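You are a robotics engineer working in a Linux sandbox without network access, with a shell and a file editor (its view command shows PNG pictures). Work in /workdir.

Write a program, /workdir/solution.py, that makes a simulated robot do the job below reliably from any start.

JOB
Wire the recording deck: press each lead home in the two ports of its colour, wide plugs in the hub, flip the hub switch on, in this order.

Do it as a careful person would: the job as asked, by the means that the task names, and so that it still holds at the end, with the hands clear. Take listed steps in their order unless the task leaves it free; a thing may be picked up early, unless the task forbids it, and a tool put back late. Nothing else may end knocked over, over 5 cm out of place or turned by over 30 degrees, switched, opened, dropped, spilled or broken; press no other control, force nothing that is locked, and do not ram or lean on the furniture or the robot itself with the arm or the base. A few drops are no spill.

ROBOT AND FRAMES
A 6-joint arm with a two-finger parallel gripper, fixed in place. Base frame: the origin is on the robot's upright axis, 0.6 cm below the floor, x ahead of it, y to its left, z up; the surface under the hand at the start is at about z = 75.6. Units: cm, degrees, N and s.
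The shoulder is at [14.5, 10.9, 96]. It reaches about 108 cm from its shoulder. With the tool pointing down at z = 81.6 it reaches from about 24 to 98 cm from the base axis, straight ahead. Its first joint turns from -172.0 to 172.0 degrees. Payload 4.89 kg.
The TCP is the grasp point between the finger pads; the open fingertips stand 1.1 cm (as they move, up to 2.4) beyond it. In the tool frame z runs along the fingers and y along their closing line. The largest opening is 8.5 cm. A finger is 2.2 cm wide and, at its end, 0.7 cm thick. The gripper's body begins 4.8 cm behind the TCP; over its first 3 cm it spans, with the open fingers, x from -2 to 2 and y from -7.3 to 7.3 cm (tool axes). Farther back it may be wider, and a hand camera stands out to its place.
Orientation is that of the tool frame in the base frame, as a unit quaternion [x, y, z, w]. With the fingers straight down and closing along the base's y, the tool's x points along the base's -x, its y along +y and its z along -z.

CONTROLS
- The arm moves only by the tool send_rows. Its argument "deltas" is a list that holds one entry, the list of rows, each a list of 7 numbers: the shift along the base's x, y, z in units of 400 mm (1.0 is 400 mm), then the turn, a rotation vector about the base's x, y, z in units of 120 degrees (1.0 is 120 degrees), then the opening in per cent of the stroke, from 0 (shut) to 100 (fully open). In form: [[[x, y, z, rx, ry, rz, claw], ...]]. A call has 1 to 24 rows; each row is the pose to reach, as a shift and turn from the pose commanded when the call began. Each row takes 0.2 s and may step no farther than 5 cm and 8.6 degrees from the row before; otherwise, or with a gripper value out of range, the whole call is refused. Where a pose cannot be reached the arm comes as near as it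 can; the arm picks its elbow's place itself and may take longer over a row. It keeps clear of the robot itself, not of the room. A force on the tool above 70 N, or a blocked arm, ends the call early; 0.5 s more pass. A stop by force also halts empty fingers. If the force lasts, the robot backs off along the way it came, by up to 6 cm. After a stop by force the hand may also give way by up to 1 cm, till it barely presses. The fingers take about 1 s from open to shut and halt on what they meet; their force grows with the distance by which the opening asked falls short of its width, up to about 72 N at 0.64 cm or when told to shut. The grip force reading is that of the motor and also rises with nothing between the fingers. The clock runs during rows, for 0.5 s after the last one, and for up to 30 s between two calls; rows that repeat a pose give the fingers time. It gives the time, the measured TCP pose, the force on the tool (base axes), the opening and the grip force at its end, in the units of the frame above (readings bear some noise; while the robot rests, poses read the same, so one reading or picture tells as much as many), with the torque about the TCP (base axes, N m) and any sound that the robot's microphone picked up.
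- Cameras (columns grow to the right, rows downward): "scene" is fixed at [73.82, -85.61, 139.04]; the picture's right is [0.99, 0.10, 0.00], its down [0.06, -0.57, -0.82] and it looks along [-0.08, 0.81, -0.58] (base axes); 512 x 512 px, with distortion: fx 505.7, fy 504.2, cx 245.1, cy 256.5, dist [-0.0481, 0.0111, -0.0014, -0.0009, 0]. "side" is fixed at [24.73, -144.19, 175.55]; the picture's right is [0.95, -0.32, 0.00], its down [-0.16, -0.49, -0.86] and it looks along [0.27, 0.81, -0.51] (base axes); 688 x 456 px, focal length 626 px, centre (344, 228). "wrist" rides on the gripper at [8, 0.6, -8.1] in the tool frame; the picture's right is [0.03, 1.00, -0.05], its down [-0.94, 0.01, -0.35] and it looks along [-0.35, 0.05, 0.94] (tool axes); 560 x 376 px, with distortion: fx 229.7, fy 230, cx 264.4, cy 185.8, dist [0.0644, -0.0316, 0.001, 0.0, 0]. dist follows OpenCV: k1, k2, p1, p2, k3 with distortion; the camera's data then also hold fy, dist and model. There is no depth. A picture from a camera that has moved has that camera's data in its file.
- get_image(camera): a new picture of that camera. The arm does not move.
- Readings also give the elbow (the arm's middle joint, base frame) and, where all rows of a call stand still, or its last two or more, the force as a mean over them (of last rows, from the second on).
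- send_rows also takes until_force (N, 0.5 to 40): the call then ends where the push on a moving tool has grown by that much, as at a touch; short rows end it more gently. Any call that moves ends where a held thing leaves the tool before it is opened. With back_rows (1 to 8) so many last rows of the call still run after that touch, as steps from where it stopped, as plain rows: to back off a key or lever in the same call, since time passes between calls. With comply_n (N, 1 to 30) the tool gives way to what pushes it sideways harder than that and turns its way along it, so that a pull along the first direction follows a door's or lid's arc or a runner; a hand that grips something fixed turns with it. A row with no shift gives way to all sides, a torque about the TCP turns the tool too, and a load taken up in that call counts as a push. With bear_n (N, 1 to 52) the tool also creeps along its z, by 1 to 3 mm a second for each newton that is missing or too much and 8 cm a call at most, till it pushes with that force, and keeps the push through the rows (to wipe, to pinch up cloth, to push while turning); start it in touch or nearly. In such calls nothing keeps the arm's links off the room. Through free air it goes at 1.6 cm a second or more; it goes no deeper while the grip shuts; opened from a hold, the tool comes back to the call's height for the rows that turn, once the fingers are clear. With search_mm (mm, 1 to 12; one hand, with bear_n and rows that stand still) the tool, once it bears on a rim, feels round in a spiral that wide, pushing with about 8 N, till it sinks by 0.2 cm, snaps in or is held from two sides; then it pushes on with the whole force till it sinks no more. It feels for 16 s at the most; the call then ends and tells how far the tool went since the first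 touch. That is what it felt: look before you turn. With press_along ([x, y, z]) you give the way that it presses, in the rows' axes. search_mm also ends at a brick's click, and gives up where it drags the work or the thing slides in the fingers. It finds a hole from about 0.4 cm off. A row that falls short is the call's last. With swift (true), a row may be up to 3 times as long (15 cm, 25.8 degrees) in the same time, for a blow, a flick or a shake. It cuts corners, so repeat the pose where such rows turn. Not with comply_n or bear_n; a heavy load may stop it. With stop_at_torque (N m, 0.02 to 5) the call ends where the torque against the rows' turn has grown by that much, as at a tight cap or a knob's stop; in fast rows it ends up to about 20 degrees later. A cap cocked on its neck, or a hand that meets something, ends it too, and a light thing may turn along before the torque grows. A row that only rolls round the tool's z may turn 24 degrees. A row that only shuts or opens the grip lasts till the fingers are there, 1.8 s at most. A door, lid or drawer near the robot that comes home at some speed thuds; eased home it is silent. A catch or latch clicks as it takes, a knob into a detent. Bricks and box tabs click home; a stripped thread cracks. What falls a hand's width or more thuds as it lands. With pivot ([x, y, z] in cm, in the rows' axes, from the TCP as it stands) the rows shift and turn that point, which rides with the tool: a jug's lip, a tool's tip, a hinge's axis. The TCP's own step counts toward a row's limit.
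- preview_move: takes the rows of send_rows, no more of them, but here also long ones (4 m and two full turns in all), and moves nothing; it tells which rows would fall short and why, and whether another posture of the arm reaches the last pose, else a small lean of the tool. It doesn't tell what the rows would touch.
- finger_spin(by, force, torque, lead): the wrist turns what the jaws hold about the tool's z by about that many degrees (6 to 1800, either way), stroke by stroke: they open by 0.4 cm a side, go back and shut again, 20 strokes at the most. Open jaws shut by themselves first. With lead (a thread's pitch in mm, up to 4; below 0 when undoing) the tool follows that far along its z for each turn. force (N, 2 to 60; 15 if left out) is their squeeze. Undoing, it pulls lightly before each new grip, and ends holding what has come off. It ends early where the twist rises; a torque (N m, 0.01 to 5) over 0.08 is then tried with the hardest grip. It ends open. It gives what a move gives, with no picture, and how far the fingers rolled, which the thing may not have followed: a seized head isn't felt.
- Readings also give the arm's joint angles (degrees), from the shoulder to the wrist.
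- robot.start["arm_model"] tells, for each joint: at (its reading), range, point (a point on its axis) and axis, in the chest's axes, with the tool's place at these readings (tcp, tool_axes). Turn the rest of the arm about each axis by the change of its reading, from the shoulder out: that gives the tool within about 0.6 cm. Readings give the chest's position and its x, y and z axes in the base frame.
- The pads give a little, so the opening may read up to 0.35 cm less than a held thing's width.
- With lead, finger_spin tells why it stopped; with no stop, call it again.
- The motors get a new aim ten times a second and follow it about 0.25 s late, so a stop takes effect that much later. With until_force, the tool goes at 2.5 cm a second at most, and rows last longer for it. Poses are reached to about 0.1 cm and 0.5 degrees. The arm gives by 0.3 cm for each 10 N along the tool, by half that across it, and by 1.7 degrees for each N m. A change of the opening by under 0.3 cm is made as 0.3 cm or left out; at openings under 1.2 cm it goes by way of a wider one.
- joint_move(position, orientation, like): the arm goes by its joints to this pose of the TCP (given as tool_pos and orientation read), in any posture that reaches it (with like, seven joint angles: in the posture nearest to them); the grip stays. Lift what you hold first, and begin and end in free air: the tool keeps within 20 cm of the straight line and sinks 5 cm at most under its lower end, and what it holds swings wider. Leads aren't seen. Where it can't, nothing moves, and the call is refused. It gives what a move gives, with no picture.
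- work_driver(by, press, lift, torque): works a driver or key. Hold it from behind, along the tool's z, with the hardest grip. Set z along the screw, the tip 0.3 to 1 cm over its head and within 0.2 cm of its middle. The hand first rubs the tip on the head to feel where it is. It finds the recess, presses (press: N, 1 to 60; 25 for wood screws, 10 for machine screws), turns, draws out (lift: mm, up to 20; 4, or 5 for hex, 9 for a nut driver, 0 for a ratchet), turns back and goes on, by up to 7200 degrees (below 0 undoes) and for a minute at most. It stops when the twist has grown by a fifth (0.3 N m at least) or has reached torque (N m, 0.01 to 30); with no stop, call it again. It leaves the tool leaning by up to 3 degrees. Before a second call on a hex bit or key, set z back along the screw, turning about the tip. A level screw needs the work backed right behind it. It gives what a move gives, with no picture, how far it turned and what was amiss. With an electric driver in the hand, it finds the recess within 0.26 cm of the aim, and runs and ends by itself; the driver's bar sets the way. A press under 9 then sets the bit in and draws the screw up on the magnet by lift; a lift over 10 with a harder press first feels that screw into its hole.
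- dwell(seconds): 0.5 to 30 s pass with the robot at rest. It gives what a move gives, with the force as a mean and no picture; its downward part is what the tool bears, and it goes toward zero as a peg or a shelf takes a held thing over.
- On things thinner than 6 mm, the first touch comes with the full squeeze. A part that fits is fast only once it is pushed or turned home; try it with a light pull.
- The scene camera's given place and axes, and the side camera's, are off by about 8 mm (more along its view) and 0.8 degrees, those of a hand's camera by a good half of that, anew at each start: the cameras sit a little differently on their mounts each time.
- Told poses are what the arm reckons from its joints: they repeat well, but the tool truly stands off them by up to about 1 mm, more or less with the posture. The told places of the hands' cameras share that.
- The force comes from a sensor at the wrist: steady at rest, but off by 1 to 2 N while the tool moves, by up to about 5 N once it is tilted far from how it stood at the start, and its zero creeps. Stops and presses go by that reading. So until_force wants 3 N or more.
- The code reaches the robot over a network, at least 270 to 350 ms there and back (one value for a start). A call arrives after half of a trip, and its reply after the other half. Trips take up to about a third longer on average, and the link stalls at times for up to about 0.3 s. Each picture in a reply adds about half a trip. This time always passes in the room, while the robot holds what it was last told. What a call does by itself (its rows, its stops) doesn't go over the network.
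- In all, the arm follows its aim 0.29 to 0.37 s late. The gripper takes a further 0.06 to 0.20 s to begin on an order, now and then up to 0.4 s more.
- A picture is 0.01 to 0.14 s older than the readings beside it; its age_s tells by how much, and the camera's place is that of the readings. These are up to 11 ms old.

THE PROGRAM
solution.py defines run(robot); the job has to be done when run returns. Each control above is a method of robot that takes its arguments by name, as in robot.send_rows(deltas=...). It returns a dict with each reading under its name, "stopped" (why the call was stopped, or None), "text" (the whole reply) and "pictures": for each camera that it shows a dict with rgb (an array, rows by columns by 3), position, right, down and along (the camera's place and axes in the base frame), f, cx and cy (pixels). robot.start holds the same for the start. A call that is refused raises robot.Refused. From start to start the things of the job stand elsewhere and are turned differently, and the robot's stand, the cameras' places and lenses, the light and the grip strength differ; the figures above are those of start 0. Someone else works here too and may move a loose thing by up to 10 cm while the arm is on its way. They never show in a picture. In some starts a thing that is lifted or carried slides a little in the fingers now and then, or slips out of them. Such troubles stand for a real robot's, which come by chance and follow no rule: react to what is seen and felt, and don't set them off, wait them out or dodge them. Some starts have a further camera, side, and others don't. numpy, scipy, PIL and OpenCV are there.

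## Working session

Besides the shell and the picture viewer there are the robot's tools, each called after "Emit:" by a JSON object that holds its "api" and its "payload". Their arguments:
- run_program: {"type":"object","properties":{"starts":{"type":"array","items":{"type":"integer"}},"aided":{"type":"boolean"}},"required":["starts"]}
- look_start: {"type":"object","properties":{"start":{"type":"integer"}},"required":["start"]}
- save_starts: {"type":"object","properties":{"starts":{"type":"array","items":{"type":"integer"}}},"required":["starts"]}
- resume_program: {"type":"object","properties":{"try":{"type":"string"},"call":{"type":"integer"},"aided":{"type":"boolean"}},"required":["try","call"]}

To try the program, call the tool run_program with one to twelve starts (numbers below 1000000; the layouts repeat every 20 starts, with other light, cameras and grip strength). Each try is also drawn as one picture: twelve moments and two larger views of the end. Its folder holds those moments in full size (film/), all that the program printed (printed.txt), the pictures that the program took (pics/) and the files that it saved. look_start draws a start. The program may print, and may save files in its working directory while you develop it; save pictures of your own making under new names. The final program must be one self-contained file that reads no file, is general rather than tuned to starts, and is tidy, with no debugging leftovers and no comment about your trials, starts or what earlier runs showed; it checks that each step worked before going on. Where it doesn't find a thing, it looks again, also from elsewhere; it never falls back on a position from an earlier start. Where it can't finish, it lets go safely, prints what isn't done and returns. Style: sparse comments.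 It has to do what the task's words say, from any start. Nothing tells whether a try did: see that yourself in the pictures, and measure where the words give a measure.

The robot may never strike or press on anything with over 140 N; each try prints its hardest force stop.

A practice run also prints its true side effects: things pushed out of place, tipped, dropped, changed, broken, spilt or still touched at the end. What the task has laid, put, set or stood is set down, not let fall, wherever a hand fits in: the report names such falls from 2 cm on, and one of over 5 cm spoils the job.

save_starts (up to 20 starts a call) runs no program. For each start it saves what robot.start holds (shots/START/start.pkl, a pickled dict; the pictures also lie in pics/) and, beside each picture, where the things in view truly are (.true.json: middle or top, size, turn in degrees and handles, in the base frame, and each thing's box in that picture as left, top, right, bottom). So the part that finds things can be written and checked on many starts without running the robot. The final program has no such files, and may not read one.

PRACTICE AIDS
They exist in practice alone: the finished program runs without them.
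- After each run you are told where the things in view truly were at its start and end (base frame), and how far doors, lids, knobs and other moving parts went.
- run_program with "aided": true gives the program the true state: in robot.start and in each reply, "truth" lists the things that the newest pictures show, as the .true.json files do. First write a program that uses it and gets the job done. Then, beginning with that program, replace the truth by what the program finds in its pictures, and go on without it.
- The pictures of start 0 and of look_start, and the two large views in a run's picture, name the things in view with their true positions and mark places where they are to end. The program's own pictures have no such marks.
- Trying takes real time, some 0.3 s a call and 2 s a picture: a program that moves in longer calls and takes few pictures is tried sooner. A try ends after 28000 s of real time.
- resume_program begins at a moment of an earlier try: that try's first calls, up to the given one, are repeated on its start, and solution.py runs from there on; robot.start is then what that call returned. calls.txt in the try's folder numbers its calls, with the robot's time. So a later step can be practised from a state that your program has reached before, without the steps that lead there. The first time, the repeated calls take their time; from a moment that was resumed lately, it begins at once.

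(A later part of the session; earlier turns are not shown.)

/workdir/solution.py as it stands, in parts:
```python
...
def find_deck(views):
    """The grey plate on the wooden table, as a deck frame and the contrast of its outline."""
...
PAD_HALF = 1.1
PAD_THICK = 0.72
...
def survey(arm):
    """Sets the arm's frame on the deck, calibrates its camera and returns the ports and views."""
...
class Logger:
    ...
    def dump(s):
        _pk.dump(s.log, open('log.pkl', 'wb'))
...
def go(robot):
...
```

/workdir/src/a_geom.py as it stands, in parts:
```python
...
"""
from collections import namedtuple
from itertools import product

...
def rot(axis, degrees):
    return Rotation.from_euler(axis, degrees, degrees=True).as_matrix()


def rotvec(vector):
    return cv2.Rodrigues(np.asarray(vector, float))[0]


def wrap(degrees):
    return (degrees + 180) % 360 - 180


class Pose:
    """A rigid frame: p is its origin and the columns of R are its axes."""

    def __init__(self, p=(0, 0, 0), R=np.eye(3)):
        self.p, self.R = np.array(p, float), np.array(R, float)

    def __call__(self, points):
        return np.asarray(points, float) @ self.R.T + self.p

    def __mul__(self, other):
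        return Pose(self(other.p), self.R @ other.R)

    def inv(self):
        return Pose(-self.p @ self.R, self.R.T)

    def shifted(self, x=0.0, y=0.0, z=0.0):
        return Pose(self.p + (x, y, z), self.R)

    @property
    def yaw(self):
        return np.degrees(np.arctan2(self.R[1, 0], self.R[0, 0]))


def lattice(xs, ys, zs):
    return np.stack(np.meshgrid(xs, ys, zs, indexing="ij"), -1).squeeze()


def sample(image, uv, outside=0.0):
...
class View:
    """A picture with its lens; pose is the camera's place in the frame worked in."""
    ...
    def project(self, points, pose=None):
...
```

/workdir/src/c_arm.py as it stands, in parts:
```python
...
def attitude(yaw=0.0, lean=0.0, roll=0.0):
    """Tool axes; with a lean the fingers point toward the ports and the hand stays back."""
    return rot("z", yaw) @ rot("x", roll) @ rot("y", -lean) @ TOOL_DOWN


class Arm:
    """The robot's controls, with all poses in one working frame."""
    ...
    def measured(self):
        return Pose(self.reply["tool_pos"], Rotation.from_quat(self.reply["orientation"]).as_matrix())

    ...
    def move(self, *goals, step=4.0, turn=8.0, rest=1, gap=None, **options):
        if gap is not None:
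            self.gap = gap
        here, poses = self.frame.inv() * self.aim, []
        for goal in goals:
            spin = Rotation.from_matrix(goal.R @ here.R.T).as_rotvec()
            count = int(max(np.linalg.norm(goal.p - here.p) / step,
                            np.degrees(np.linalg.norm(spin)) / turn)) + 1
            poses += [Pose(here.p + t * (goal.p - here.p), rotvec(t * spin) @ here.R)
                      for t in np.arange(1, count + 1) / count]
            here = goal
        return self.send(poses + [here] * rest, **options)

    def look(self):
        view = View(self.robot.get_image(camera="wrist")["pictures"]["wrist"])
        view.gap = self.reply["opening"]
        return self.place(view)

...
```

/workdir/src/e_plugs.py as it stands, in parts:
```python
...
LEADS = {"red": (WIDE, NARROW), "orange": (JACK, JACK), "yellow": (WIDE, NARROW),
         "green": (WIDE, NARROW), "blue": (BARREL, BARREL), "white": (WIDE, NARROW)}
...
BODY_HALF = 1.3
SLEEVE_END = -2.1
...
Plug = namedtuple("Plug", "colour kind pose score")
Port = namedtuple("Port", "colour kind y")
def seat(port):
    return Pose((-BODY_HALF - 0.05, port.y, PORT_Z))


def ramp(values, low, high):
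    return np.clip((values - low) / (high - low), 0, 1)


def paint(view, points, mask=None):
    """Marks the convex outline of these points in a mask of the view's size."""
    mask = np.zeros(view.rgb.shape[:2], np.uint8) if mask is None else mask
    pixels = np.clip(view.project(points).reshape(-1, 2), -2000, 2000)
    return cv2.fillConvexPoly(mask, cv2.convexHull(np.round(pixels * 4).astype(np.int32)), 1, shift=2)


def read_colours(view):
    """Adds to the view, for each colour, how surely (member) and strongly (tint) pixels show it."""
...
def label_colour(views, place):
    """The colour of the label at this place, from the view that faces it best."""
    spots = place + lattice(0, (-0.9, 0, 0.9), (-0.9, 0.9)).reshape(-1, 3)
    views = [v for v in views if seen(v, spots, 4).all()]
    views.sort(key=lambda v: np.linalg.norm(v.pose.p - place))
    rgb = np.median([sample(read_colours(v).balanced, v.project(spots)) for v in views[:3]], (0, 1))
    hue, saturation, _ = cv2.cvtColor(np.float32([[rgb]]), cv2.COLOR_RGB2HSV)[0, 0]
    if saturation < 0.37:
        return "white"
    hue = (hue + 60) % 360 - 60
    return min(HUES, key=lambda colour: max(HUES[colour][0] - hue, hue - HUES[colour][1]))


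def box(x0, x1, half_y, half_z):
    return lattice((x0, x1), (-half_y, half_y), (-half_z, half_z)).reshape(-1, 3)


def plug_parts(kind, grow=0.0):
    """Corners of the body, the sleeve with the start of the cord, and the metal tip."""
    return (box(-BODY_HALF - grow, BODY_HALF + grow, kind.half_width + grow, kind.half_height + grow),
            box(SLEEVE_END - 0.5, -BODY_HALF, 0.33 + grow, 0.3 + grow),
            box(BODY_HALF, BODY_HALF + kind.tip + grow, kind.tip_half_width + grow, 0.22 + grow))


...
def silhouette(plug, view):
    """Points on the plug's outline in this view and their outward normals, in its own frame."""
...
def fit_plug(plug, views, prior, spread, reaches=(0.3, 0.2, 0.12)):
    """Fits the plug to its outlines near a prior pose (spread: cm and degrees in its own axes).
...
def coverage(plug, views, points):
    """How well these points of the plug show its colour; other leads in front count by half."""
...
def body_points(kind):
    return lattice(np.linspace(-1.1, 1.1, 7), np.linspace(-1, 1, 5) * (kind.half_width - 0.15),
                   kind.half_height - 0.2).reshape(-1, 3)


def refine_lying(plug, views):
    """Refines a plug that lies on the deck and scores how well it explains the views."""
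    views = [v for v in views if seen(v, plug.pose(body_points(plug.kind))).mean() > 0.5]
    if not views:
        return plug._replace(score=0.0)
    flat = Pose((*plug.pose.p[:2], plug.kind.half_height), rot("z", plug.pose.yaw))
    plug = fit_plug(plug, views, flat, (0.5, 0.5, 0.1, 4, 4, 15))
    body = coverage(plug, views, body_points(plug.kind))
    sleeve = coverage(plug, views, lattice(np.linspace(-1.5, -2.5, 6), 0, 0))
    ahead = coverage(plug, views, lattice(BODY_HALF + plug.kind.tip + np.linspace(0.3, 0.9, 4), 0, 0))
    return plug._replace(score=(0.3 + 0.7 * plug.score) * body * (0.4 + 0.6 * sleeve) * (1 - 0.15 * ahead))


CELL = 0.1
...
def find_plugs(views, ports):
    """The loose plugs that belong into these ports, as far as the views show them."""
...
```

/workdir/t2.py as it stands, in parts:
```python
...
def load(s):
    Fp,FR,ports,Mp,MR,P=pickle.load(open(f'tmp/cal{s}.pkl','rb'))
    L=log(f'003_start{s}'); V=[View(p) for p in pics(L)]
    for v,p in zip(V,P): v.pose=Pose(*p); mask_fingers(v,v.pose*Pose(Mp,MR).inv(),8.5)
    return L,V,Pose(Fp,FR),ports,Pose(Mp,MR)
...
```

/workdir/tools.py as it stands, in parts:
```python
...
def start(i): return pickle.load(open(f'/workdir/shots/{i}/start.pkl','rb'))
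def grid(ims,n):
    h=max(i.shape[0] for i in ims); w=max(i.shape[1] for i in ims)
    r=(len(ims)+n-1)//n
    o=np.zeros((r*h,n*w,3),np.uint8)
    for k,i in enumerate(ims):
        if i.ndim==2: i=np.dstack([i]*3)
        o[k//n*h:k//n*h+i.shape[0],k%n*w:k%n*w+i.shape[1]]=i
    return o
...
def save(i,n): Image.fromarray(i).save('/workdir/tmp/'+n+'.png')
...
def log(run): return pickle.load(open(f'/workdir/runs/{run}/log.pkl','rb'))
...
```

```bash
cd /workdir && cat > src/f_grasp.py <<'E'


WALL_Y = 33.7
HUB_HALF = 10.8
SHUT_REACH = 2.41
LOW_FLOOR, HIGH_FLOOR = 0.07, 0.47
LOCAL_X, LOCAL_Y = np.arange(-12, 5.01, CELL), np.arange(-7, 7.01, CELL)

# A firm grasp is good for pressing the plug home; any other only serves to lay it elsewhere.
Grasp = namedtuple("Grasp", "cost tool gap firm on_body")


@lru_cache(maxsize=None)
def hand_points(gap):
    """Points all over the gripper, in the tool frame."""
    half = gap / 2
    links = [(1.1, half, half, 0, 3.8), (1.1, half + PAD_THICK, half + PAD_THICK, 0, 3.8),
             (0.8, half + 1.45, half + 1.45, 1.3, 3), (0.8, half + 1.45, half + 3.0, 3, 4.2),
             (1.95, half + 0.2, 0.5, 3.8, 10), (1.95, half + 1.9, 2.2, 3.8, 10),
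             (1.2, half + 3.0, 6.5, 4.2, 8), (1.2, 6.5, 6.5, 8, 10),
             (4.0, 1.5, 1.5, 10.2, 24), (1.6, 4.2, 4.2, 10.2, 24)]
    points = [(x * deep, side * (y0 + t * (y1 - y0)), SHUT_REACH - h0 - t * (h1 - h0))
              for deep, y0, y1, h0, h1 in links
              for x, side, t in product((-1, 0, 1), (-1, 1), np.linspace(0, 1, 5))]
    camera, connector = box(6, 10.3, 2.8, 2.2) - (0, 0, 8.7), box(-6.5, -3.5, 2.2, 2.5) - (0, 0, 11.5)
    return np.vstack([points, camera, connector])


class Deck:
    """The ports, those of them that hold their plugs, and the room left for the hand."""

    def __init__(self, frame, ports):
        self.frame, self.ports, self.seated = frame, ports, set()
        self.microphone_y = max((p.y for p in ports if p.colour == "orange"), key=abs)

    @property
    def vacant(self):
        return [port for port in self.ports if port not in self.seated]

    def fits(self, tool, gap):
        x, y, z = tool(hand_points(round(gap, 1))).T
        blocked = (y > WALL_Y) | (x > -0.1) & (z < np.where(y > HUB_HALF, 6.5, 5.1))
        blocked |= (x > 2.4) & (z < 7.5)
        blocked |= (x > 0.8) & (z < 9.8) & (abs(y - self.microphone_y) < 2.2)
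        for port in self.seated:
            blocked |= (x > -3.7) & (z < 3.1) & (abs(y - port.y) < port.kind.half_width + 0.15)
        place = self.frame(tool.p)
        wrist = heading(tool) + wrap(self.frame.yaw - np.degrees(np.arctan2(place[1], place[0])) + 12)
        return abs(wrist) < 160 and not blocked.any()

    def entry(self, port, hold, gap):
        """The seated pose for a plug held like this, rolled a little if the wall asks for it."""
        for roll in (0, 2, 4, 6):
            pose = seat(port) * Pose(R=rot("x", roll))
            if self.fits(pose * hold.inv(), gap):
                return pose
        return None


def heading(tool):
    return np.degrees(np.arctan2(-tool.R[0, 1], tool.R[1, 1]))


def flat(pose):
    return Pose((*pose.p[:2], 0), rot("z", pose.yaw))


def centred(pose, tool):
    """Where a plug comes to lie in the tool frame as the pads close on its flanks."""
    local = tool.inv() * pose
    along = local.R[:, 0] * (1, 0, 1)
    along /= np.linalg.norm(along)
    across = np.array([0, np.sign(local.R[1, 1]), 0])
    return Pose(local.p * (1, 0, 1), np.c_[along, across, np.cross(along, across)])


def hull(views, points, layer):
    """How surely these points are filled: the least that any view which sees them shows."""
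    least = np.full(points.shape[:-1], 2, np.float32)
    for view in views:
        least = np.minimum(least, sample(layer(view) + 2 * (1 - view.free), view.project(points), 2.0))
    return np.where(least > 1.01, 0, least)


def on_local(image, points):
    return sample(image, (points[..., ::-1] - (LOCAL_Y[0], LOCAL_X[0])) / CELL)


def direction(degrees):
    return np.stack([np.cos(np.radians(degrees)), np.sin(np.radians(degrees))], -1)


def trace_cord(own):
    """Follows the cord from the sleeve on a local map: rows of x, y and heading, 0.4 cm apart."""
    own = cv2.GaussianBlur(own, (0, 0), 1.5)
    path = [(SLEEVE_END, 0.0, 0.0)]
    bends = lattice(*[(0, -4, 4, -9, 9, -15, 15)] * 2, 0).reshape(-1, 3)[:, (0, 1, 1, 2, 2)]
    while len(path) < 19:
        angles = path[-1][2] + bends.cumsum(1)
        ahead = path[-1][:2] - 0.4 * direction(angles).cumsum(1)
        merit = on_local(own, ahead) @ (0.3, 0.25, 0.15, 0.15, 0.15) - 0.0003 * (bends ** 2).sum(1)
        best = merit.argmax()
        if merit[best] < 0.2:
            break
        path.append((*ahead[best, 0], angles[best, 0]))
    return np.array(path)


def surroundings(plug, plugs, views, deck):
    """Local maps round a plug: other plugs, lying cords, raised cords, and its own colour."""
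    ground = flat(plug.pose)(lattice(LOCAL_X, LOCAL_Y, 0))
    views = sorted(views, key=lambda v: np.linalg.norm(v.pose.p - plug.pose.p))[:4]
    solid = np.zeros(ground.shape[:2], np.float32)
    for other in plugs:
        x, y, _ = np.moveaxis(flat(other.pose).inv()(ground), -1, 0)
        solid += (abs(x) < BODY_HALF + 0.05) & (abs(y) < other.kind.half_width + 0.05)
        solid += (x > SLEEVE_END) & (x < 0) & (abs(y) < 0.35)
        solid += (x > 0) & (x < BODY_HALF + other.kind.tip) & (abs(y) < other.kind.tip_half_width)
    lying = hull(views, ground + (0, 0, 0.25), lambda v: v.lead)
    raised = hull(views, ground + (0, 0, 1.15), lambda v: v.lead)
    for colour, z in product({port.colour for port in deck.seated}, (1.7, 2.2)):
        raised = np.maximum(raised, hull(views, ground + (0, 0, z), lambda v: v.member[colour]))
    own = np.maximum(*(hull(views, ground + (0, 0, z), lambda v: v.member[plug.colour]) for z in (0.2, 0.5)))
    return np.dstack([solid, lying, raised]), own


def finger_places(plug, clutter, cord):
    """Yields places for the open fingers round body or cord, with what stands in their way."""
    kind = plug.kind
    xs = np.arange(SLEEVE_END, BODY_HALF + kind.tip, 0.1)
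    widths = np.select([xs < -BODY_HALF - 0.01, xs < BODY_HALF + 0.01], [0.35, kind.half_width], kind.tip_half_width)
    flank = 0.2 * direction(cord[:, 2] + 90)
    outline = np.vstack([np.c_[xs, widths], np.c_[xs, -widths], cord[:, :2] + flank, cord[:, :2] - flank])
    anchors = [(x, 0, 0, skew) for x in (-0.45, -0.15, -0.8, 0.3, 0.8, 1.3, 1.75, -1.25, -1.75)
               for skew in (0, -12, 12, -25, 25, -40, 40)]
    anchors += [(*row, skew) for row in cord[2:-2:2] for skew in (0, -15, 15, -35, 35, -55, 55)]
    lengthwise, outward = np.linspace(-1.15, 1.15, 13)[:, None, None], np.arange(0.15, 2.0, 0.1)[:, None]
    for x, y, angle, skew in anchors:
        along, across = direction(angle + skew), direction(angle + skew + 90)
        near = outline[abs((outline - (x, y)) @ along) < PAD_HALF + 0.15] - (x, y)
        faces, in_way = [], np.zeros(4)
        for side in (across, -across):
            edge = (near @ side).max()
            areas = on_local(clutter, (x, y) + lengthwise * along + (edge + outward) * side).sum(0) * 0.02
            areas[0, 1:] *= 0.3
            swept = np.minimum(areas.cumsum(0)[7:12] / (0.03, 0.2, 0.3), (9, 1, 1))
            choices = np.c_[swept, (0.3, 0.14, 0.04, 0, 0)]
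            best = np.argmin(choices @ (2, 1, 1, 1))
            faces.append(edge + 0.12 + 0.1 * best)
            in_way += choices[best]
        middle = (x, y) + across * (faces[0] - faces[1]) / 2
        yield middle, angle + skew, sum(faces), np.copysign(np.hypot(x, y), x), abs(skew), in_way


def plan_grasp(plug, port, plugs, views, deck, tried=()):
    """The best grasp of a loose plug; tool poses that were tried in vain are avoided."""
    clutter, own = surroundings(plug, plugs, views, deck)
    options = []
    for middle, angle, gap, offset, skew, in_way in finger_places(plug, clutter, trace_cord(own)):
        solid, lying, raised, tight = in_way
        cost = 2 * solid + 1.5 * raised + tight + 0.012 * skew
        on_body, floor = abs(offset) < 2, LOW_FLOOR
        if not on_body:
            cost += 0.4 + 0.07 * abs(offset) + 1.6 * lying
        elif lying > 0.4:
            cost, floor = cost + 0.8 + 0.4 * abs(offset + 0.45), HIGH_FLOOR
        else:
            cost += 1.6 * lying + 0.25 * abs(offset + 0.45)
        leans = {8: 0, 2: 0.05, 20: 0.2, -12: 0.3, 33: 0.5, -25: 0.5}
        if floor == HIGH_FLOOR or offset > 0.5:
            leans = {2: 0, 8: 0.15, -12: 0.7, 20: 0.9}
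        for (lean, extra), flip in product(leans.items(), (0, 180)):
            firm = -0.9 < offset < 0 and skew < 30 and 0 < lean < 10 and not flip
            place = (middle, floor, angle + flip, lean, gap, on_body)
            options.append((cost + extra + 2 + flip / 300, False, place))
            if firm:
                options.append((cost + extra, True, place))

    ground, best = flat(plug.pose), Grasp(np.inf, None, 0, False, False)
    for cost, firm, (middle, floor, angle, lean, gap, on_body) in sorted(options, key=lambda o: o[0]):
        if cost >= best.cost:
            break
        tips = Pose((*middle, floor + PAD_HALF * abs(np.sin(np.radians(lean)))), attitude(angle, lean))
        tool = ground * tips * Pose((0, 0, -SHUT_REACH))
        cost += sum(2 * np.exp(-np.sum((tool.p - t.p) ** 2) - np.sum((tool.R - t.R) ** 2)) for t in tried)
        if cost < best.cost and deck.fits(tool, gap):
            if not firm or deck.entry(port, centred(plug.pose, tool), 2 * plug.kind.half_width):
                best = Grasp(cost, tool, gap, firm, on_body)
    return best


def free_spots(plug, port, plugs, views, deck):
    """Places on the deck for laying a plug down, the best first."""
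    cells = lattice(np.arange(-20, -3, 0.2), np.arange(-31, 28, 0.2), 0.25)
    crowd = cv2.blur(hull(views, cells, lambda v: v.lead), (25, 29))[20:-20:4, 20:-20:4].ravel()
    spots = cells[20:-20:4, 20:-20:4].reshape(-1, 3)

    def away(place):
        return np.linalg.norm((spots - place)[:, :2], axis=1)

    cost = 12 * crowd + 0.06 * away(plug.pose.p) + 1.5 * ramp(away(plug.pose.p), 5, 2)
    cost += 0.02 * abs(spots[:, 1] - port.y) + 0.08 * np.maximum(plug.pose.p[0] - spots[:, 0], 0)
    ends = [(other.colour, other.pose.p) for other in plugs]
    ends += [(other.colour, (-4, other.y, 0)) for other in deck.seated]
    for colour, place in ends:
        cost += 2 * ramp(away(place), 6.5, 3)
        if colour == plug.colour:
            cost += 0.3 * np.maximum(away(place) - 22, 0)
    return spots[np.argsort(cost)]
E
cat > src/g_job.py <<'E'


CARRY_Z = 4.4
CARRY_X = -8.0
TRAVEL_Z = 10.5
TURNING_Y = 19.0
PRESS_FORCE = 22.0
ROUNDS = 45
OVERVIEW = [(-12, y, 22) for y in (-26, -9, 8, 24)]
WIDE_SEARCH = [(-23, y, 24) for y in (24, 8, -9, -26, -38)] + [(-8, y, 22) for y in (-34, -17, 0, 16)]


def mask_fixtures(view, deck):
    """Leaves in the view's free area only what may show loose leads."""
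    mask = np.zeros(view.clear.shape, np.uint8)
    solids = [lattice((0.05, 7), (y, y + 4), (0, 7)).reshape(-1, 3) for y in range(-32, 32, 4)]
    solids += [seat(port)(part) for port in deck.seated for part in plug_parts(port.kind, 0.15)[:2]]
    for corners in solids:
        if ((corners - view.pose.p) @ view.pose.R[:, 2]).min() > 1:
            paint(view, corners, mask)
    view.free = view.clear * (1 - mask)
    return view


def best_fit(plug, views, spread, changes):
    """The best of several fits that begin at these changes of the plug's pose."""
    fits = [fit_plug(plug._replace(pose=plug.pose * change), views, plug.pose, spread) for change in changes]
    fits = [fit._replace(score=fit.score * coverage(fit, views, body_points(fit.kind)) ** 0.5) for fit in fits]
    return max(fits, key=lambda fit: fit.score)


class Job:
    def __init__(self, arm, deck):
        self.arm, self.deck = arm, deck
        self.failures = Counter()
        self.tried = []

    def route(self, goal, **options):
        """Goes to the goal, by way of the deck's middle where the hand would sweep the wall."""
        here = self.arm.pose
        if all(self.deck.fits(pose, 2) for pose in between(here, goal, 2, 8)):
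            return self.arm.move(goal, **options)
        inward = [pose.shifted(y=min(TURNING_Y - pose.p[1], 0)) for pose in (here, goal)]
        return self.arm.move(*inward, goal, **options)

    def rise(self):
        here = self.arm.pose
        if here.p[2] < TRAVEL_Z - 1:
            self.arm.move(here.shifted(z=1.5), step=0.5, rest=0)
            self.arm.move(here.shifted(z=max(TRAVEL_Z - here.p[2], 1.5)), step=2, rest=0)

    def look_from(self, stations):
        self.rise()
        if abs(stations[0][1] - self.arm.pose.p[1]) > abs(stations[-1][1] - self.arm.pose.p[1]):
            stations = stations[::-1]
        views, axes = [], attitude(0, -8)
        for station in stations:
            self.route(Pose(station - axes @ self.arm.mount.p, axes), step=4.9, rest=2)
            views.append(read_colours(self.arm.look()))
        return views

    def plug_at(self, port, views):
        """The plug that the views show in this port, or None."""
        views = sorted(views, key=lambda v: abs(v.pose.p[1] - port.y))[:2]
        plug = best_fit(Plug(port.colour, port.kind, seat(port), 0), views, (0.6, 0.08, 0.05, 2, 2, 2),
                        [Pose((x, 0, 0)) for x in (0, -0.5, -1)])
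        shown = min(coverage(plug, [view], body_points(port.kind)) for view in views)
        note(f'   seat {port.colour} {port.y:.1f}', plug.pose.p - seat(port).p, round(plug.score, 2), round(shown, 2)) if plug.pose.p[0] < -1.55 or plug.score < 0.4 or shown < 0.8 else 0 #DEV
        return plug if shown > 0.6 else None

    def choose(self, plugs, views):
        """The plug to take next, with its port and grasp: easy ones first, burying no others."""
        choices = []
        for plug in plugs:
            others = [other for other in plugs if other is not plug]
            for port in self.deck.vacant:
                if (port.colour, port.kind) == (plug.colour, plug.kind):
                    grasp = plan_grasp(plug, port, others, views, self.deck, self.tried)
                    cost = 0.5 * grasp.cost + self.burial(plug, port, others) + self.failures[port]
                    choices.append((cost, plug, port, grasp))
        note('  ', ' '.join(f'{p.kind.name[0]}{p.colour[0].upper()}({p.pose.p[0]:.0f},{p.pose.p[1]:.0f},{p.pose.yaw:.0f}|{p.score*100:.0f}|{g.cost:.1f},{c:.1f})' for c, p, q, g in choices)) #DEV
        choices = [choice for choice in choices if choice[3].tool]
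        return min(choices, key=lambda choice: choice[0])[1:] if choices else None

    def burial(self, plug, port, others):
        """How much this plug in its port, and its cord, would lie over the loose plugs."""
        ends = [p.y for p in self.deck.ports if p.colour == port.colour]
        begun = any(p.colour == port.colour for p in self.deck.seated)
        cost = 0.01 * abs(plug.pose.p[1] - port.y) - 1.5 * begun
        for other in others:
            x, y, _ = other.pose.p
            cost += 2 * ramp(abs(y - port.y), 4.5, 2) * np.interp(x, (-12, -6), (0.4, 1))
            if other.colour != plug.colour:
                cost += 0.4 * (min(ends) - 2 < y < max(ends) + 2)
        return cost

    def pick(self, plug, port, grasp, others, views):
        """Looks again from close by and grips the plug; returns it with the grasp used, or None."""
        arm = self.arm
        self.route(grasp.tool.shifted(z=TRAVEL_Z - grasp.tool.p[2]), gap=4.5, rest=0)
        arm.move(grasp.tool.shifted(z=5.5), step=2, rest=2)
        close = mask_fixtures(read_colours(arm.look()), self.deck)
        again = best_fit(plug, [close], (0.4, 0.4, 0.03, 1, 1, 12), [Pose()])
        note('   close', (plug.pose.inv() * again.pose).p, round(again.pose.yaw - plug.pose.yaw), round(again.score, 2)) #DEV
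        if again.score < 0.2:
            return None
        plug = again
        grasp = plan_grasp(plug, port, others, [close] + views, self.deck, self.tried)
        if not grasp.tool:
            return None
        show_grasp(self, plug, grasp, close) #DEV
        self.route(grasp.tool.shifted(z=5.5), gap=grasp.gap + 0.05, rest=0)
        if not arm.move(grasp.tool.shifted(z=1.2), step=0.5, rest=0, until_force=6):
            arm.move(grasp.tool, step=0.25, until_force=5)
        landed = arm.pose.p[2] - grasp.tool.p[2]
        note('   landed', arm.pose.p - grasp.tool.p, extra(arm.reply)) #DEV
        if landed > (0.45 if grasp.on_body else 0.25):
            return None
        arm.move(gap=0, rest=3)
        note('   shut', arm.reply['opening'], arm.reply['gripper_force'], extra(arm.reply)) #DEV
        if arm.reply["opening"] < 0.15:
            arm.move(gap=1.5, rest=2)
            return None
        return plug, grasp

    def carry(self, goal):
        """Takes what is held to the goal, low over the deck; False if it snags or slips out."""
        here = self.arm.pose
        lifted = here.shifted(x=min(CARRY_X + 2 - here.p[0], 0), z=max(goal.p[2] - here.p[2], 0))
        stopped = (self.arm.move(lifted, step=0.5, rest=0, until_force=9)
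                   or self.route(goal, step=2, rest=2, until_force=9))
        note('   carried', self.arm.force, self.arm.reply['opening'], extra(self.arm.reply)) #DEV
        return not stopped and self.arm.reply["opening"] > 0.15

    def release(self):
        self.arm.move(gap=max(self.arm.reply["opening"] + 0.7, 1.3), rest=3)

    def lower(self, height):
        """Sets what is held down on the deck right below and lets go."""
        here = self.arm.pose
        self.arm.move(here.shifted(z=height - here.p[2]), step=0.4, until_force=5)
        self.release()

    def lay_aside(self, plug, port, gripped, others, views):
        """Lays the plug down in a free place, pointing at the ports as far as the wrist allows."""
        hold = plug.pose.inv() * gripped
        for spot, share in product(free_spots(plug, port, others, views, self.deck), (1, 0.7, 0.4, 0)):
            turn = -share * plug.pose.yaw
            tool = Pose((*spot[:2], plug.pose.p[2]), rot("z", turn) @ plug.pose.R) * hold
            if abs(heading(gripped) + turn) < 175 and self.deck.fits(tool, 2.4):
                note('   aside', spot[:2], share) #DEV
                self.carry(tool.shifted(z=CARRY_Z - 1.5))
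                break
        self.lower(gripped.p[2] + 0.05)

    def held(self, plug, hold, spread):
        """The plug's pose in the tool frame as a new picture shows it, or None."""
        view = read_colours(self.arm.look())
        changes = [Pose((x, 0, 0), rot("y", pitch)) for x in (0, -0.6, 0.6) for pitch in (0, -15, 15)]
        fit = best_fit(plug._replace(pose=self.arm.pose * hold), [view], spread, changes)
        show_held(self, plug, hold, fit, view) #DEV
        return centred(fit.pose, self.arm.pose) if fit.score > 0.2 else None

    def press(self, port, hold):
        """Brings the held plug before its port and presses it in; True once it is home."""
        arm = self.arm
        home = self.deck.entry(port, hold, 2 * port.kind.half_width) * hold.inv()
        before = home.shifted(x=-port.kind.tip - 0.45)
        if arm.move(before.shifted(x=-0.3, z=arm.pose.p[2] - before.p[2]), before, step=0.5, until_force=6):
            note('   blocked', arm.pose.p - before.p, extra(arm.reply)) #DEV
            return False
        note('   before', arm.pose.p - before.p, arm.force) #DEV
        t = arm.reply['time'] #DEV
        arm.move(rest=3, bear_n=PRESS_FORCE, search_mm=4, press_along=arm.frame.R[:, 0].tolist())
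        arm.aim = arm.measured()
        note('   press', arm.pose.p - home.p, arm.force, arm.reply['opening'], round(arm.reply['time'] - t, 1), extra(arm.reply, 300)) #DEV
        return "snap" in str(arm.reply.get("heard")) or arm.pose.p[0] > home.p[0] - 0.15

    def wire(self, plug, port, grasp, others, views):
        """One go at a plug: it ends in its port or on the deck. True if that was the plan."""
        arm = self.arm
        picked = self.pick(plug, port, grasp, others, views)
        if not picked:
            return False
        plug, grasp = picked
        gripped = arm.pose
        if not grasp.firm or abs(arm.reply["opening"] - 2 * plug.kind.half_width) > 0.17:
            self.lay_aside(plug, port, gripped, others, views)
            return not grasp.firm
        hold = centred(plug.pose, gripped)
        if not self.carry(Pose((CARRY_X, min(port.y, 25), CARRY_Z)) * hold.inv()):
            self.lower(gripped.p[2])
            return False
        for _ in range(2):
            hold = self.held(plug, hold, (0.3, 0.05, 0.06, 1, 5, 2))
            if not hold or not self.deck.entry(port, hold, 2 * port.kind.half_width):
                break
            if self.press(port, hold):
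                self.release()
                self.deck.seated.add(port)
                return True
            here = arm.pose
            arm.move(here.shifted(x=-2.5), step=0.5, rest=0)
            arm.move(Pose((CARRY_X, min(port.y, 25), CARRY_Z)) * hold.inv(), step=1, rest=2)
        self.lay_aside(plug, port, gripped, others, views)
        return False

    def wire_all(self):
        deck = self.deck
        for _ in range(ROUNDS):
            views = self.look_from(OVERVIEW)
            note(f'round {_} call {ncalls()} t {self.arm.reply["time"]:.0f} seated {len(deck.seated)}') #DEV
            deck.seated = {port for port in deck.seated if self.plug_at(port, views)}
            if not deck.vacant:
                return True
            views = [mask_fixtures(view, deck) for view in views]
            plugs = find_plugs(views, deck.vacant)
            show_round(self, views, plugs) #DEV
            if _ >= DEV_ROUNDS: return False #DEV
            choice = self.choose(plugs, views)
            if not choice:
                views += [mask_fixtures(view, deck) for view in self.look_from(WIDE_SEARCH)]
                plugs = find_plugs(views, deck.vacant)
                choice = self.choose(plugs, views)
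            if not choice:
                return False
            plug, port, grasp = choice
            note(f'  -> {plug.kind.name} {plug.colour} to {port.y:.1f}') #DEV
            if not self.wire(plug, port, grasp, [other for other in plugs if other is not plug], views):
                note('   FAILED') #DEV
                self.failures[port] += 1
                self.tried.append(grasp.tool)
        return False


def read_ports(arm):
    places, views, _ = survey(arm)
    middle = Pose((0, places[3:9, 1].mean(), 0))
    arm.frame = arm.frame * middle
    views = [read_colours(arm.place(view)) for view in views]
    ports = []
    for place in middle.inv()(places):
        colour = label_colour(views, place)
        ports.append(Port(colour, LEADS[colour][int(abs(place[1]) > HUB_HALF)], place[1]))
    return ports


def run(robot):
    arm = Arm(robot)
    arm.frame, _ = find_deck([View(robot.start["pictures"][c]) for c in ("scene", "wrist")])
    ports = read_ports(arm)
    job = Job(arm, Deck(arm.frame, ports))
    register(job) #DEV
    if job.wire_all():
        print("all seated")
    job.rise()
E
python - <<'E'
import re
p='/workdir/src/a_geom.py'; s=open(p).read()
s=s.replace("from collections import namedtuple\n","from collections import Counter, namedtuple\nfrom functools import lru_cache\n")
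s=s.replace('''def lattice(xs''','''def between(start, goal, step, turn):
    """Poses on the way to the goal, at most so many cm and degrees apart."""
    spin = Rotation.from_matrix(goal.R @ start.R.T).as_rotvec()
    count = int(max(np.linalg.norm(goal.p - start.p) / step, np.degrees(np.linalg.norm(spin)) / turn)) + 1
    return [Pose(start.p + t * (goal.p - start.p), rotvec(t * spin) @ start.R)
            for t in np.arange(1, count + 1) / count]


def lattice(xs''',1)
open(p,'w').write(s)
p='/workdir/src/c_arm.py'; s=open(p).read()
a=s.index("            spin = Rotation.from_matrix(goal.R"); b=s.index("            here = goal")
s=s[:a]+"            poses += between(here, goal, step, turn)\n"+s[b:]
s=s.replace('''    @property
    def mount(self):''','''    @property
    def force(self):
        return np.asarray(self.reply.get("mean force", self.reply["force"])) @ self.frame.R

    @property
    def mount(self):''')
s=s.replace('''    def look(self):
''','''    def look(self):
        self.aim = self.measured()
''')
open(p,'w').write(s)
p='/workdir/src/e_plugs.py'; s=open(p).read()
s=s.replace("sample(read_colours(v).balanced,","sample(v.balanced,")
s=s.replace('''    flat = Pose((*plug.pose.p[:2], plug.kind.half_height), rot("z", plug.pose.yaw))
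    plug = fit_plug(plug, views, flat, (0.5, 0.5, 0.1, 4, 4, 15))
''','''    plug = fit_plug(plug, views, flat(plug.pose).shifted(z=plug.kind.half_height), (0.5, 0.5, 0.1, 4, 4, 15))
''')
s=s.replace('''    return plug._replace(score=(0.3 + 0.7''','''    if plug.pose.p[2] < plug.kind.half_height + 0.2:
        plug = plug._replace(pose=flat(plug.pose).shifted(z=plug.kind.half_height))
    return plug._replace(score=(0.3 + 0.7''')
open(p,'w').write(s)
E
cat > src/dev.py <<'E'


import pickle as _pk, traceback as _tb
from PIL import Image as _Im
np.set_printoptions(precision=2, suppress=True, linewidth=200)
DEV_ROUNDS = 22
_D = {'notes': None, 'job': None, 'robot': None, 'save': True}
def note(*a):
    if _D['notes'] is None: _D['notes'] = open('notes.txt', 'w')
    print(*a, file=_D['notes'], flush=True)
class Logger:
    def __init__(s, robot):
        s._r = robot; s.start = robot.start; s.Refused = robot.Refused; s.log = [('start', {}, robot.start)]; s.truth = []
    def __getattr__(s, name):
        def call(**kw):
            r = getattr(s._r, name)(**kw)
            q = dict(r)
            if r.get('pictures'):
                q['pictures'] = {c: {**p, 'rgb': cv2.imencode('.png', np.asarray(p['rgb'], np.uint8))[1]} for c, p in r['pictures'].items()}
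                s.truth = r.get('truth', [])
            else: q.pop('truth', None)
            s.log.append((name, kw, q))
            return r
        return call
def ncalls(): return len(_D['robot'].log) - 1
def register(job):
    _D['job'] = job; a = job.arm
    note('frame', a.frame.p, round(a.frame.yaw, 1), a.mount.p, ' '.join(f'{p.colour[0]}{p.y:.2f}' for p in job.deck.ports))
def extra(r, n=60):
    return [l[:n] for l in r['text'].split('\n') if not l.startswith(('chest', 'elbow', 'joint', 'time', 'tool_pos', 'orient', 'force', 'mean f', 'wrist_t', 'opening', 'gripper_f'))] or ''
def _true(plug):
    F = _D['job'].arm.frame
    T = [(F.inv() * Pose(t['centre'], rot('z', t['yaw'] + 90)) * Pose((2.1 - t['size'][2] / 2, 0, 0)), t['tilt']) for t in _D['robot'].truth if t['name'] == f'{plug.kind.name} {plug.colour} plug']
    if not T: return ''
    P, tilt = min(T, key=lambda t: np.linalg.norm(t[0].p - plug.pose.p))
    return f'true {plug.pose.inv()(P.p)} {wrap(P.yaw - plug.pose.yaw):.0f} tilt {tilt}'
def _draw(v, plugs, s):
    im = cv2.resize(np.clip(v.balanced * 70, 0, 255).astype(np.uint8), None, fx=s, fy=s, interpolation=cv2.INTER_CUBIC)
    for p in plugs:
        for q in (v.project(p.pose(silhouette(p, v)[0])) + .5) * s - .5: cv2.circle(im, tuple(np.round(q).astype(int).tolist()), 0, (255, 0, 255), -1)
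    return im
def _crop(im, q, name):
    if _D['save']: _Im.fromarray(cv2.getRectSubPix(im, (300, 300), (float(q[0]), float(q[1])))).save(f'd{ncalls():04d}_{name}.jpg', quality=90)
def show_grasp(job, plug, g, v):
    t = flat(plug.pose).inv() * g.tool
    note('   grasp', f'cost {g.cost:.2f} firm {g.firm} body {g.on_body} gap {g.gap:.2f}', t((0, 0, SHUT_REACH)), f'skew {heading(t):.0f} lean {np.degrees(np.arcsin(-g.tool.R[2, 0])):.0f} z {plug.pose.p[2]:.2f}', _true(plug))
    im = _draw(v, [plug], 2)
    for s in (1, -1):
        c = g.tool([(x, s * (g.gap / 2 + y), SHUT_REACH) for x, y in ((-1.1, 0), (1.1, 0), (1.1, .72), (-1.1, .72))])
        cv2.polylines(im, [np.round(v.project(c) * 2).astype(np.int32)], True, (0, 255, 255))
    _crop(im, v.project(plug.pose((-1, 0, 0))) * 2, 'grasp')
def show_held(job, plug, hold, fit, v):
    d = (job.arm.pose * hold).inv() * fit.pose
    note('   held', d.p, f'pitch {Rotation.from_matrix(d.R).as_rotvec(degrees=True)[1]:.1f} score {fit.score:.2f}', _true(fit))
    _crop(_draw(v, [fit], 3), v.project(fit.pose.p) * 3, 'held')
def show_round(job, views, plugs):
    cells = lattice(np.arange(-27, 3, .1), np.arange(-38, 36, .1), 0.5); tot = 0; wt = 1e-12
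    for v in views:
        px = v.project(cells); s = cells - v.pose.p; w = (sample(v.clear, px) > .99) * (s[..., 2] ** 2 / (s ** 2).sum(-1)) ** 25
        tot = tot + sample(v.balanced, px) * w[..., None]; wt = wt + w[..., None]
    im = np.clip(tot / wt * 70, 0, 255).astype(np.uint8)
    for p in plugs:
        c = p.pose([(x * 1.3, y * p.kind.half_width, 0) for x, y in ((-1, -1), (1, -1), (1.8, 0), (1, 1), (-1, 1))])
        cv2.polylines(im, [np.round((c[:, 1::-1] + (38, 27)) * 10).astype(np.int32)], True, (255, 0, 255))
    cv2.putText(im, f'call {ncalls()}', (5, 15), 0, .5, (255, 255, 255))
    if _D['save']: _Im.fromarray(im).save(f'd{ncalls():04d}_round.jpg', quality=90)
_run = run
def run(robot):
    _D['robot'] = robot = Logger(robot)
    try: _run(robot)
    except Exception: note(_tb.format_exc()); print('EXC')
    finally:
        if _D['save']: _pk.dump(robot.log, open('log.pkl', 'wb'))
E
cat > build.sh <<'E'
#!/bin/sh
# build.sh dev|final
cd /workdir
if [ "$1" = final ]; then cat src/[a-h]_*.py | grep -v '#DEV$' > solution.py; else cat src/[a-h]_*.py src/dev.py > solution.py; fi
python -c "import ast;ast.parse(open('solution.py').read())" && wc -l solution.py
E
chmod +x build.sh; ./build.sh dev
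cat > t7.py <<'E'
from t2 import *
exec(open('solution.py').read())
import sys
_D['notes']=sys.stdout
ims=[]
for s in (0,3,9,11,12):
    L,V,F,ports,M=load(s)
    cs='blue orange white white orange blue red yellow green green yellow red'.split()
    y0=ports[3:9,1].mean()
    for v in V: v.pose=Pose(v.pose.p-(0,y0,0),v.pose.R)
    deck=Deck(Pose(F.p,F.R),[Port(c,LEADS[c][int(abs(p[1]-y0)>10.8)],p[1]-y0) for c,p in zip(cs,ports)])
    W=[mask_fixtures(read_colours(v),deck) for v in V[14:17]]
    P=find_plugs(W,deck.ports); t=time.time()
    j=Job(None,deck); c=j.choose(P,W); print(time.time()-t)
    cells = lattice(np.arange(-18, 1, .05), np.arange(-34, 34, .05), 0.5); tot = 0; wt = 1e-12
    for v in W:
        px = v.project(cells); q = cells - v.pose.p; w = (sample(v.clear, px) > .99) * (q[..., 2] ** 2 / (q ** 2).sum(-1)) ** 25
        tot = tot + sample(v.balanced, px) * w[..., None]; wt = wt + w[..., None]
    im = np.clip(tot / wt * 70, 0, 255).astype(np.uint8)
    for p in P:
        port=[q for q in deck.ports if q.colour==p.colour and q.kind==p.kind][0]; O=[o for o in P if o is not p]
        g=plan_grasp(p,port,O,W,deck)
        if not g.tool: continue
        for sd in (1,-1):
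            c = g.tool([(x, sd * (g.gap / 2 + y), SHUT_REACH) for x, y in ((-1.1, 0), (1.1, 0), (1.1, .72), (-1.1, .72))])
            cv2.polylines(im, [np.round((c[:, 1::-1] + (34, 18)) * 20).astype(np.int32)], True, ((0,255,255) if c[:,2].min()<.3 else (0,255,0)) if g.firm else (255,0,255))
        if not g.firm:
            q=(free_spots(p,port,O,W,deck)[0][1::-1]+(34,18))*20; cv2.line(im,tuple(q.astype(int).tolist()),tuple(((p.pose.p[1::-1]+(34,18))*20).astype(int).tolist()),(255,0,255))
    ims.append(im)
save(grid(ims,1),'a')
E
python t7.py
```

```text
1232 solution.py
   wR(-2,-8,4|80|0.1,4.6) nR(-5,-12,-22|88|0.3,5.7) rO(-6,-17,-5|89|0.2,1.4) rO(-6,-17,-5|89|0.2,2.2) rO(-4,-14,-7|88|2.6,3.5) rO(-4,-14,-7|88|2.6,3.4) wY(-2,26,-42|80|5.3,8.1) nY(-4,24,-30|86|2.9,3.1) wG(-10,-26,-10|63|2.3,4.8) nG(-6,-24,-14|79|0.6,5.9) rB(-6,13,5|70|3.1,7.1) rB(-6,13,5|70|3.1,4.1) rB(-6,14,5|66|3.2,7.1) rB(-6,14,5|66|3.2,4.2) nW(-4,8,23|78|0.0,6.3) wW(-2,3,46|64|2.5,5.6)
0.6111233234405518
   wR(-6,-3,0|91|0.2,6.5) nR(-6,-7,1|87|0.2,4.7) rO(-6,-19,-20|87|2.6,3.7) rO(-6,-19,-20|87|2.6,6.1) rO(-5,-11,5|88|0.2,4.5) rO(-5,-11,5|88|0.2,4.8) wY(-2,25,-66|76|3.8,7.7) nY(-7,20,-56|79|0.5,4.0) wG(-8,-21,9|87|0.3,2.0) nG(-3,-27,32|79|0.5,2.3) rB(-2,20,26|84|0.2,5.0) rB(-2,20,26|84|0.2,4.7) rB(-2,12,18|81|0.1,4.8) rB(-2,12,18|81|0.1,4.6) nW(-6,3,8|59|0.5,2.0) wW(-2,4,27|77|0.1,4.6)
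0.6307330131530762
   wR(-2,-2,21|82|0.2,4.6) nR(-2,-5,4|79|0.3,4.9) rO(-7,-19,20|89|0.2,0.5) rO(-7,-19,20|89|0.2,4.5) rO(-6,-9,22|87|0.1,2.4) rO(-6,-9,22|87|0.1,3.9) wY(-6,27,-0|85|0.6,5.5) nY(-3,21,-4|86|0.4,1.8) wG(-11,-26,-8|71|0.3,4.4) nG(-6,-25,38|79|0.2,4.2) rB(-3,12,13|79|0.1,5.7) rB(-3,12,13|79|0.1,5.2) rB(-6,17,4|90|0.2,5.8) rB(-6,17,4|90|0.2,5.2) nW(-4,3,-16|79|0.0,0.6) wW(-6,7,-0|78|0.0,3.7)
0.6340453624725342
   wR(-6,0,-23|89|0.9,5.4) nR(-5,-5,-28|88|0.2,4.8) rO(-12,-11,40|86|0.2,3.0) rO(-12,-11,40|86|0.2,2.9) rO(-10,-16,29|87|0.2,3.0) rO(-10,-16,29|87|0.2,3.0) wY(-2,28,-38|88|6.7,8.5) nY(-3,22,-26|89|0.4,1.4) wG(-7,-20,34|81|0.3,2.5) nG(-8,-25,54|80|0.6,5.5) rB(-4,15,5|81|2.7,5.4) rB(-4,15,5|81|2.7,7.1) rB(-6,13,4|88|2.6,5.3) rB(-6,13,4|88|2.6,7.0) nW(-6,3,0|79|0.8,2.7) wW(-7,6,5|80|0.1,2.3)
0.7830655574798584
   wR(-7,0,18|90|0.2,3.0) nR(-5,-4,17|85|0.1,2.8) rO(-12,-19,-17|90|0.1,0.5) rO(-12,-19,-17|90|0.1,2.6) rO(-12,-11,-10|90|0.1,1.5) rO(-12,-11,-10|90|0.1,2.5) wY(-2,23,27|81|0.3,5.9) nY(-5,23,15|78|2.4,4.8) wG(-6,-27,19|61|0.8,5.2) nG(-2,-26,24|65|2.2,6.7) rB(-6,15,-19|87|2.5,8.1) rB(-6,15,-19|87|2.5,6.9) rB(-6,13,-0|89|2.6,8.1) rB(-6,13,-0|89|2.6,7.0) nW(-6,6,33|62|0.2,1.2) wW(-3,7,41|80|0.1,1.6)
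0.6420495510101318
```

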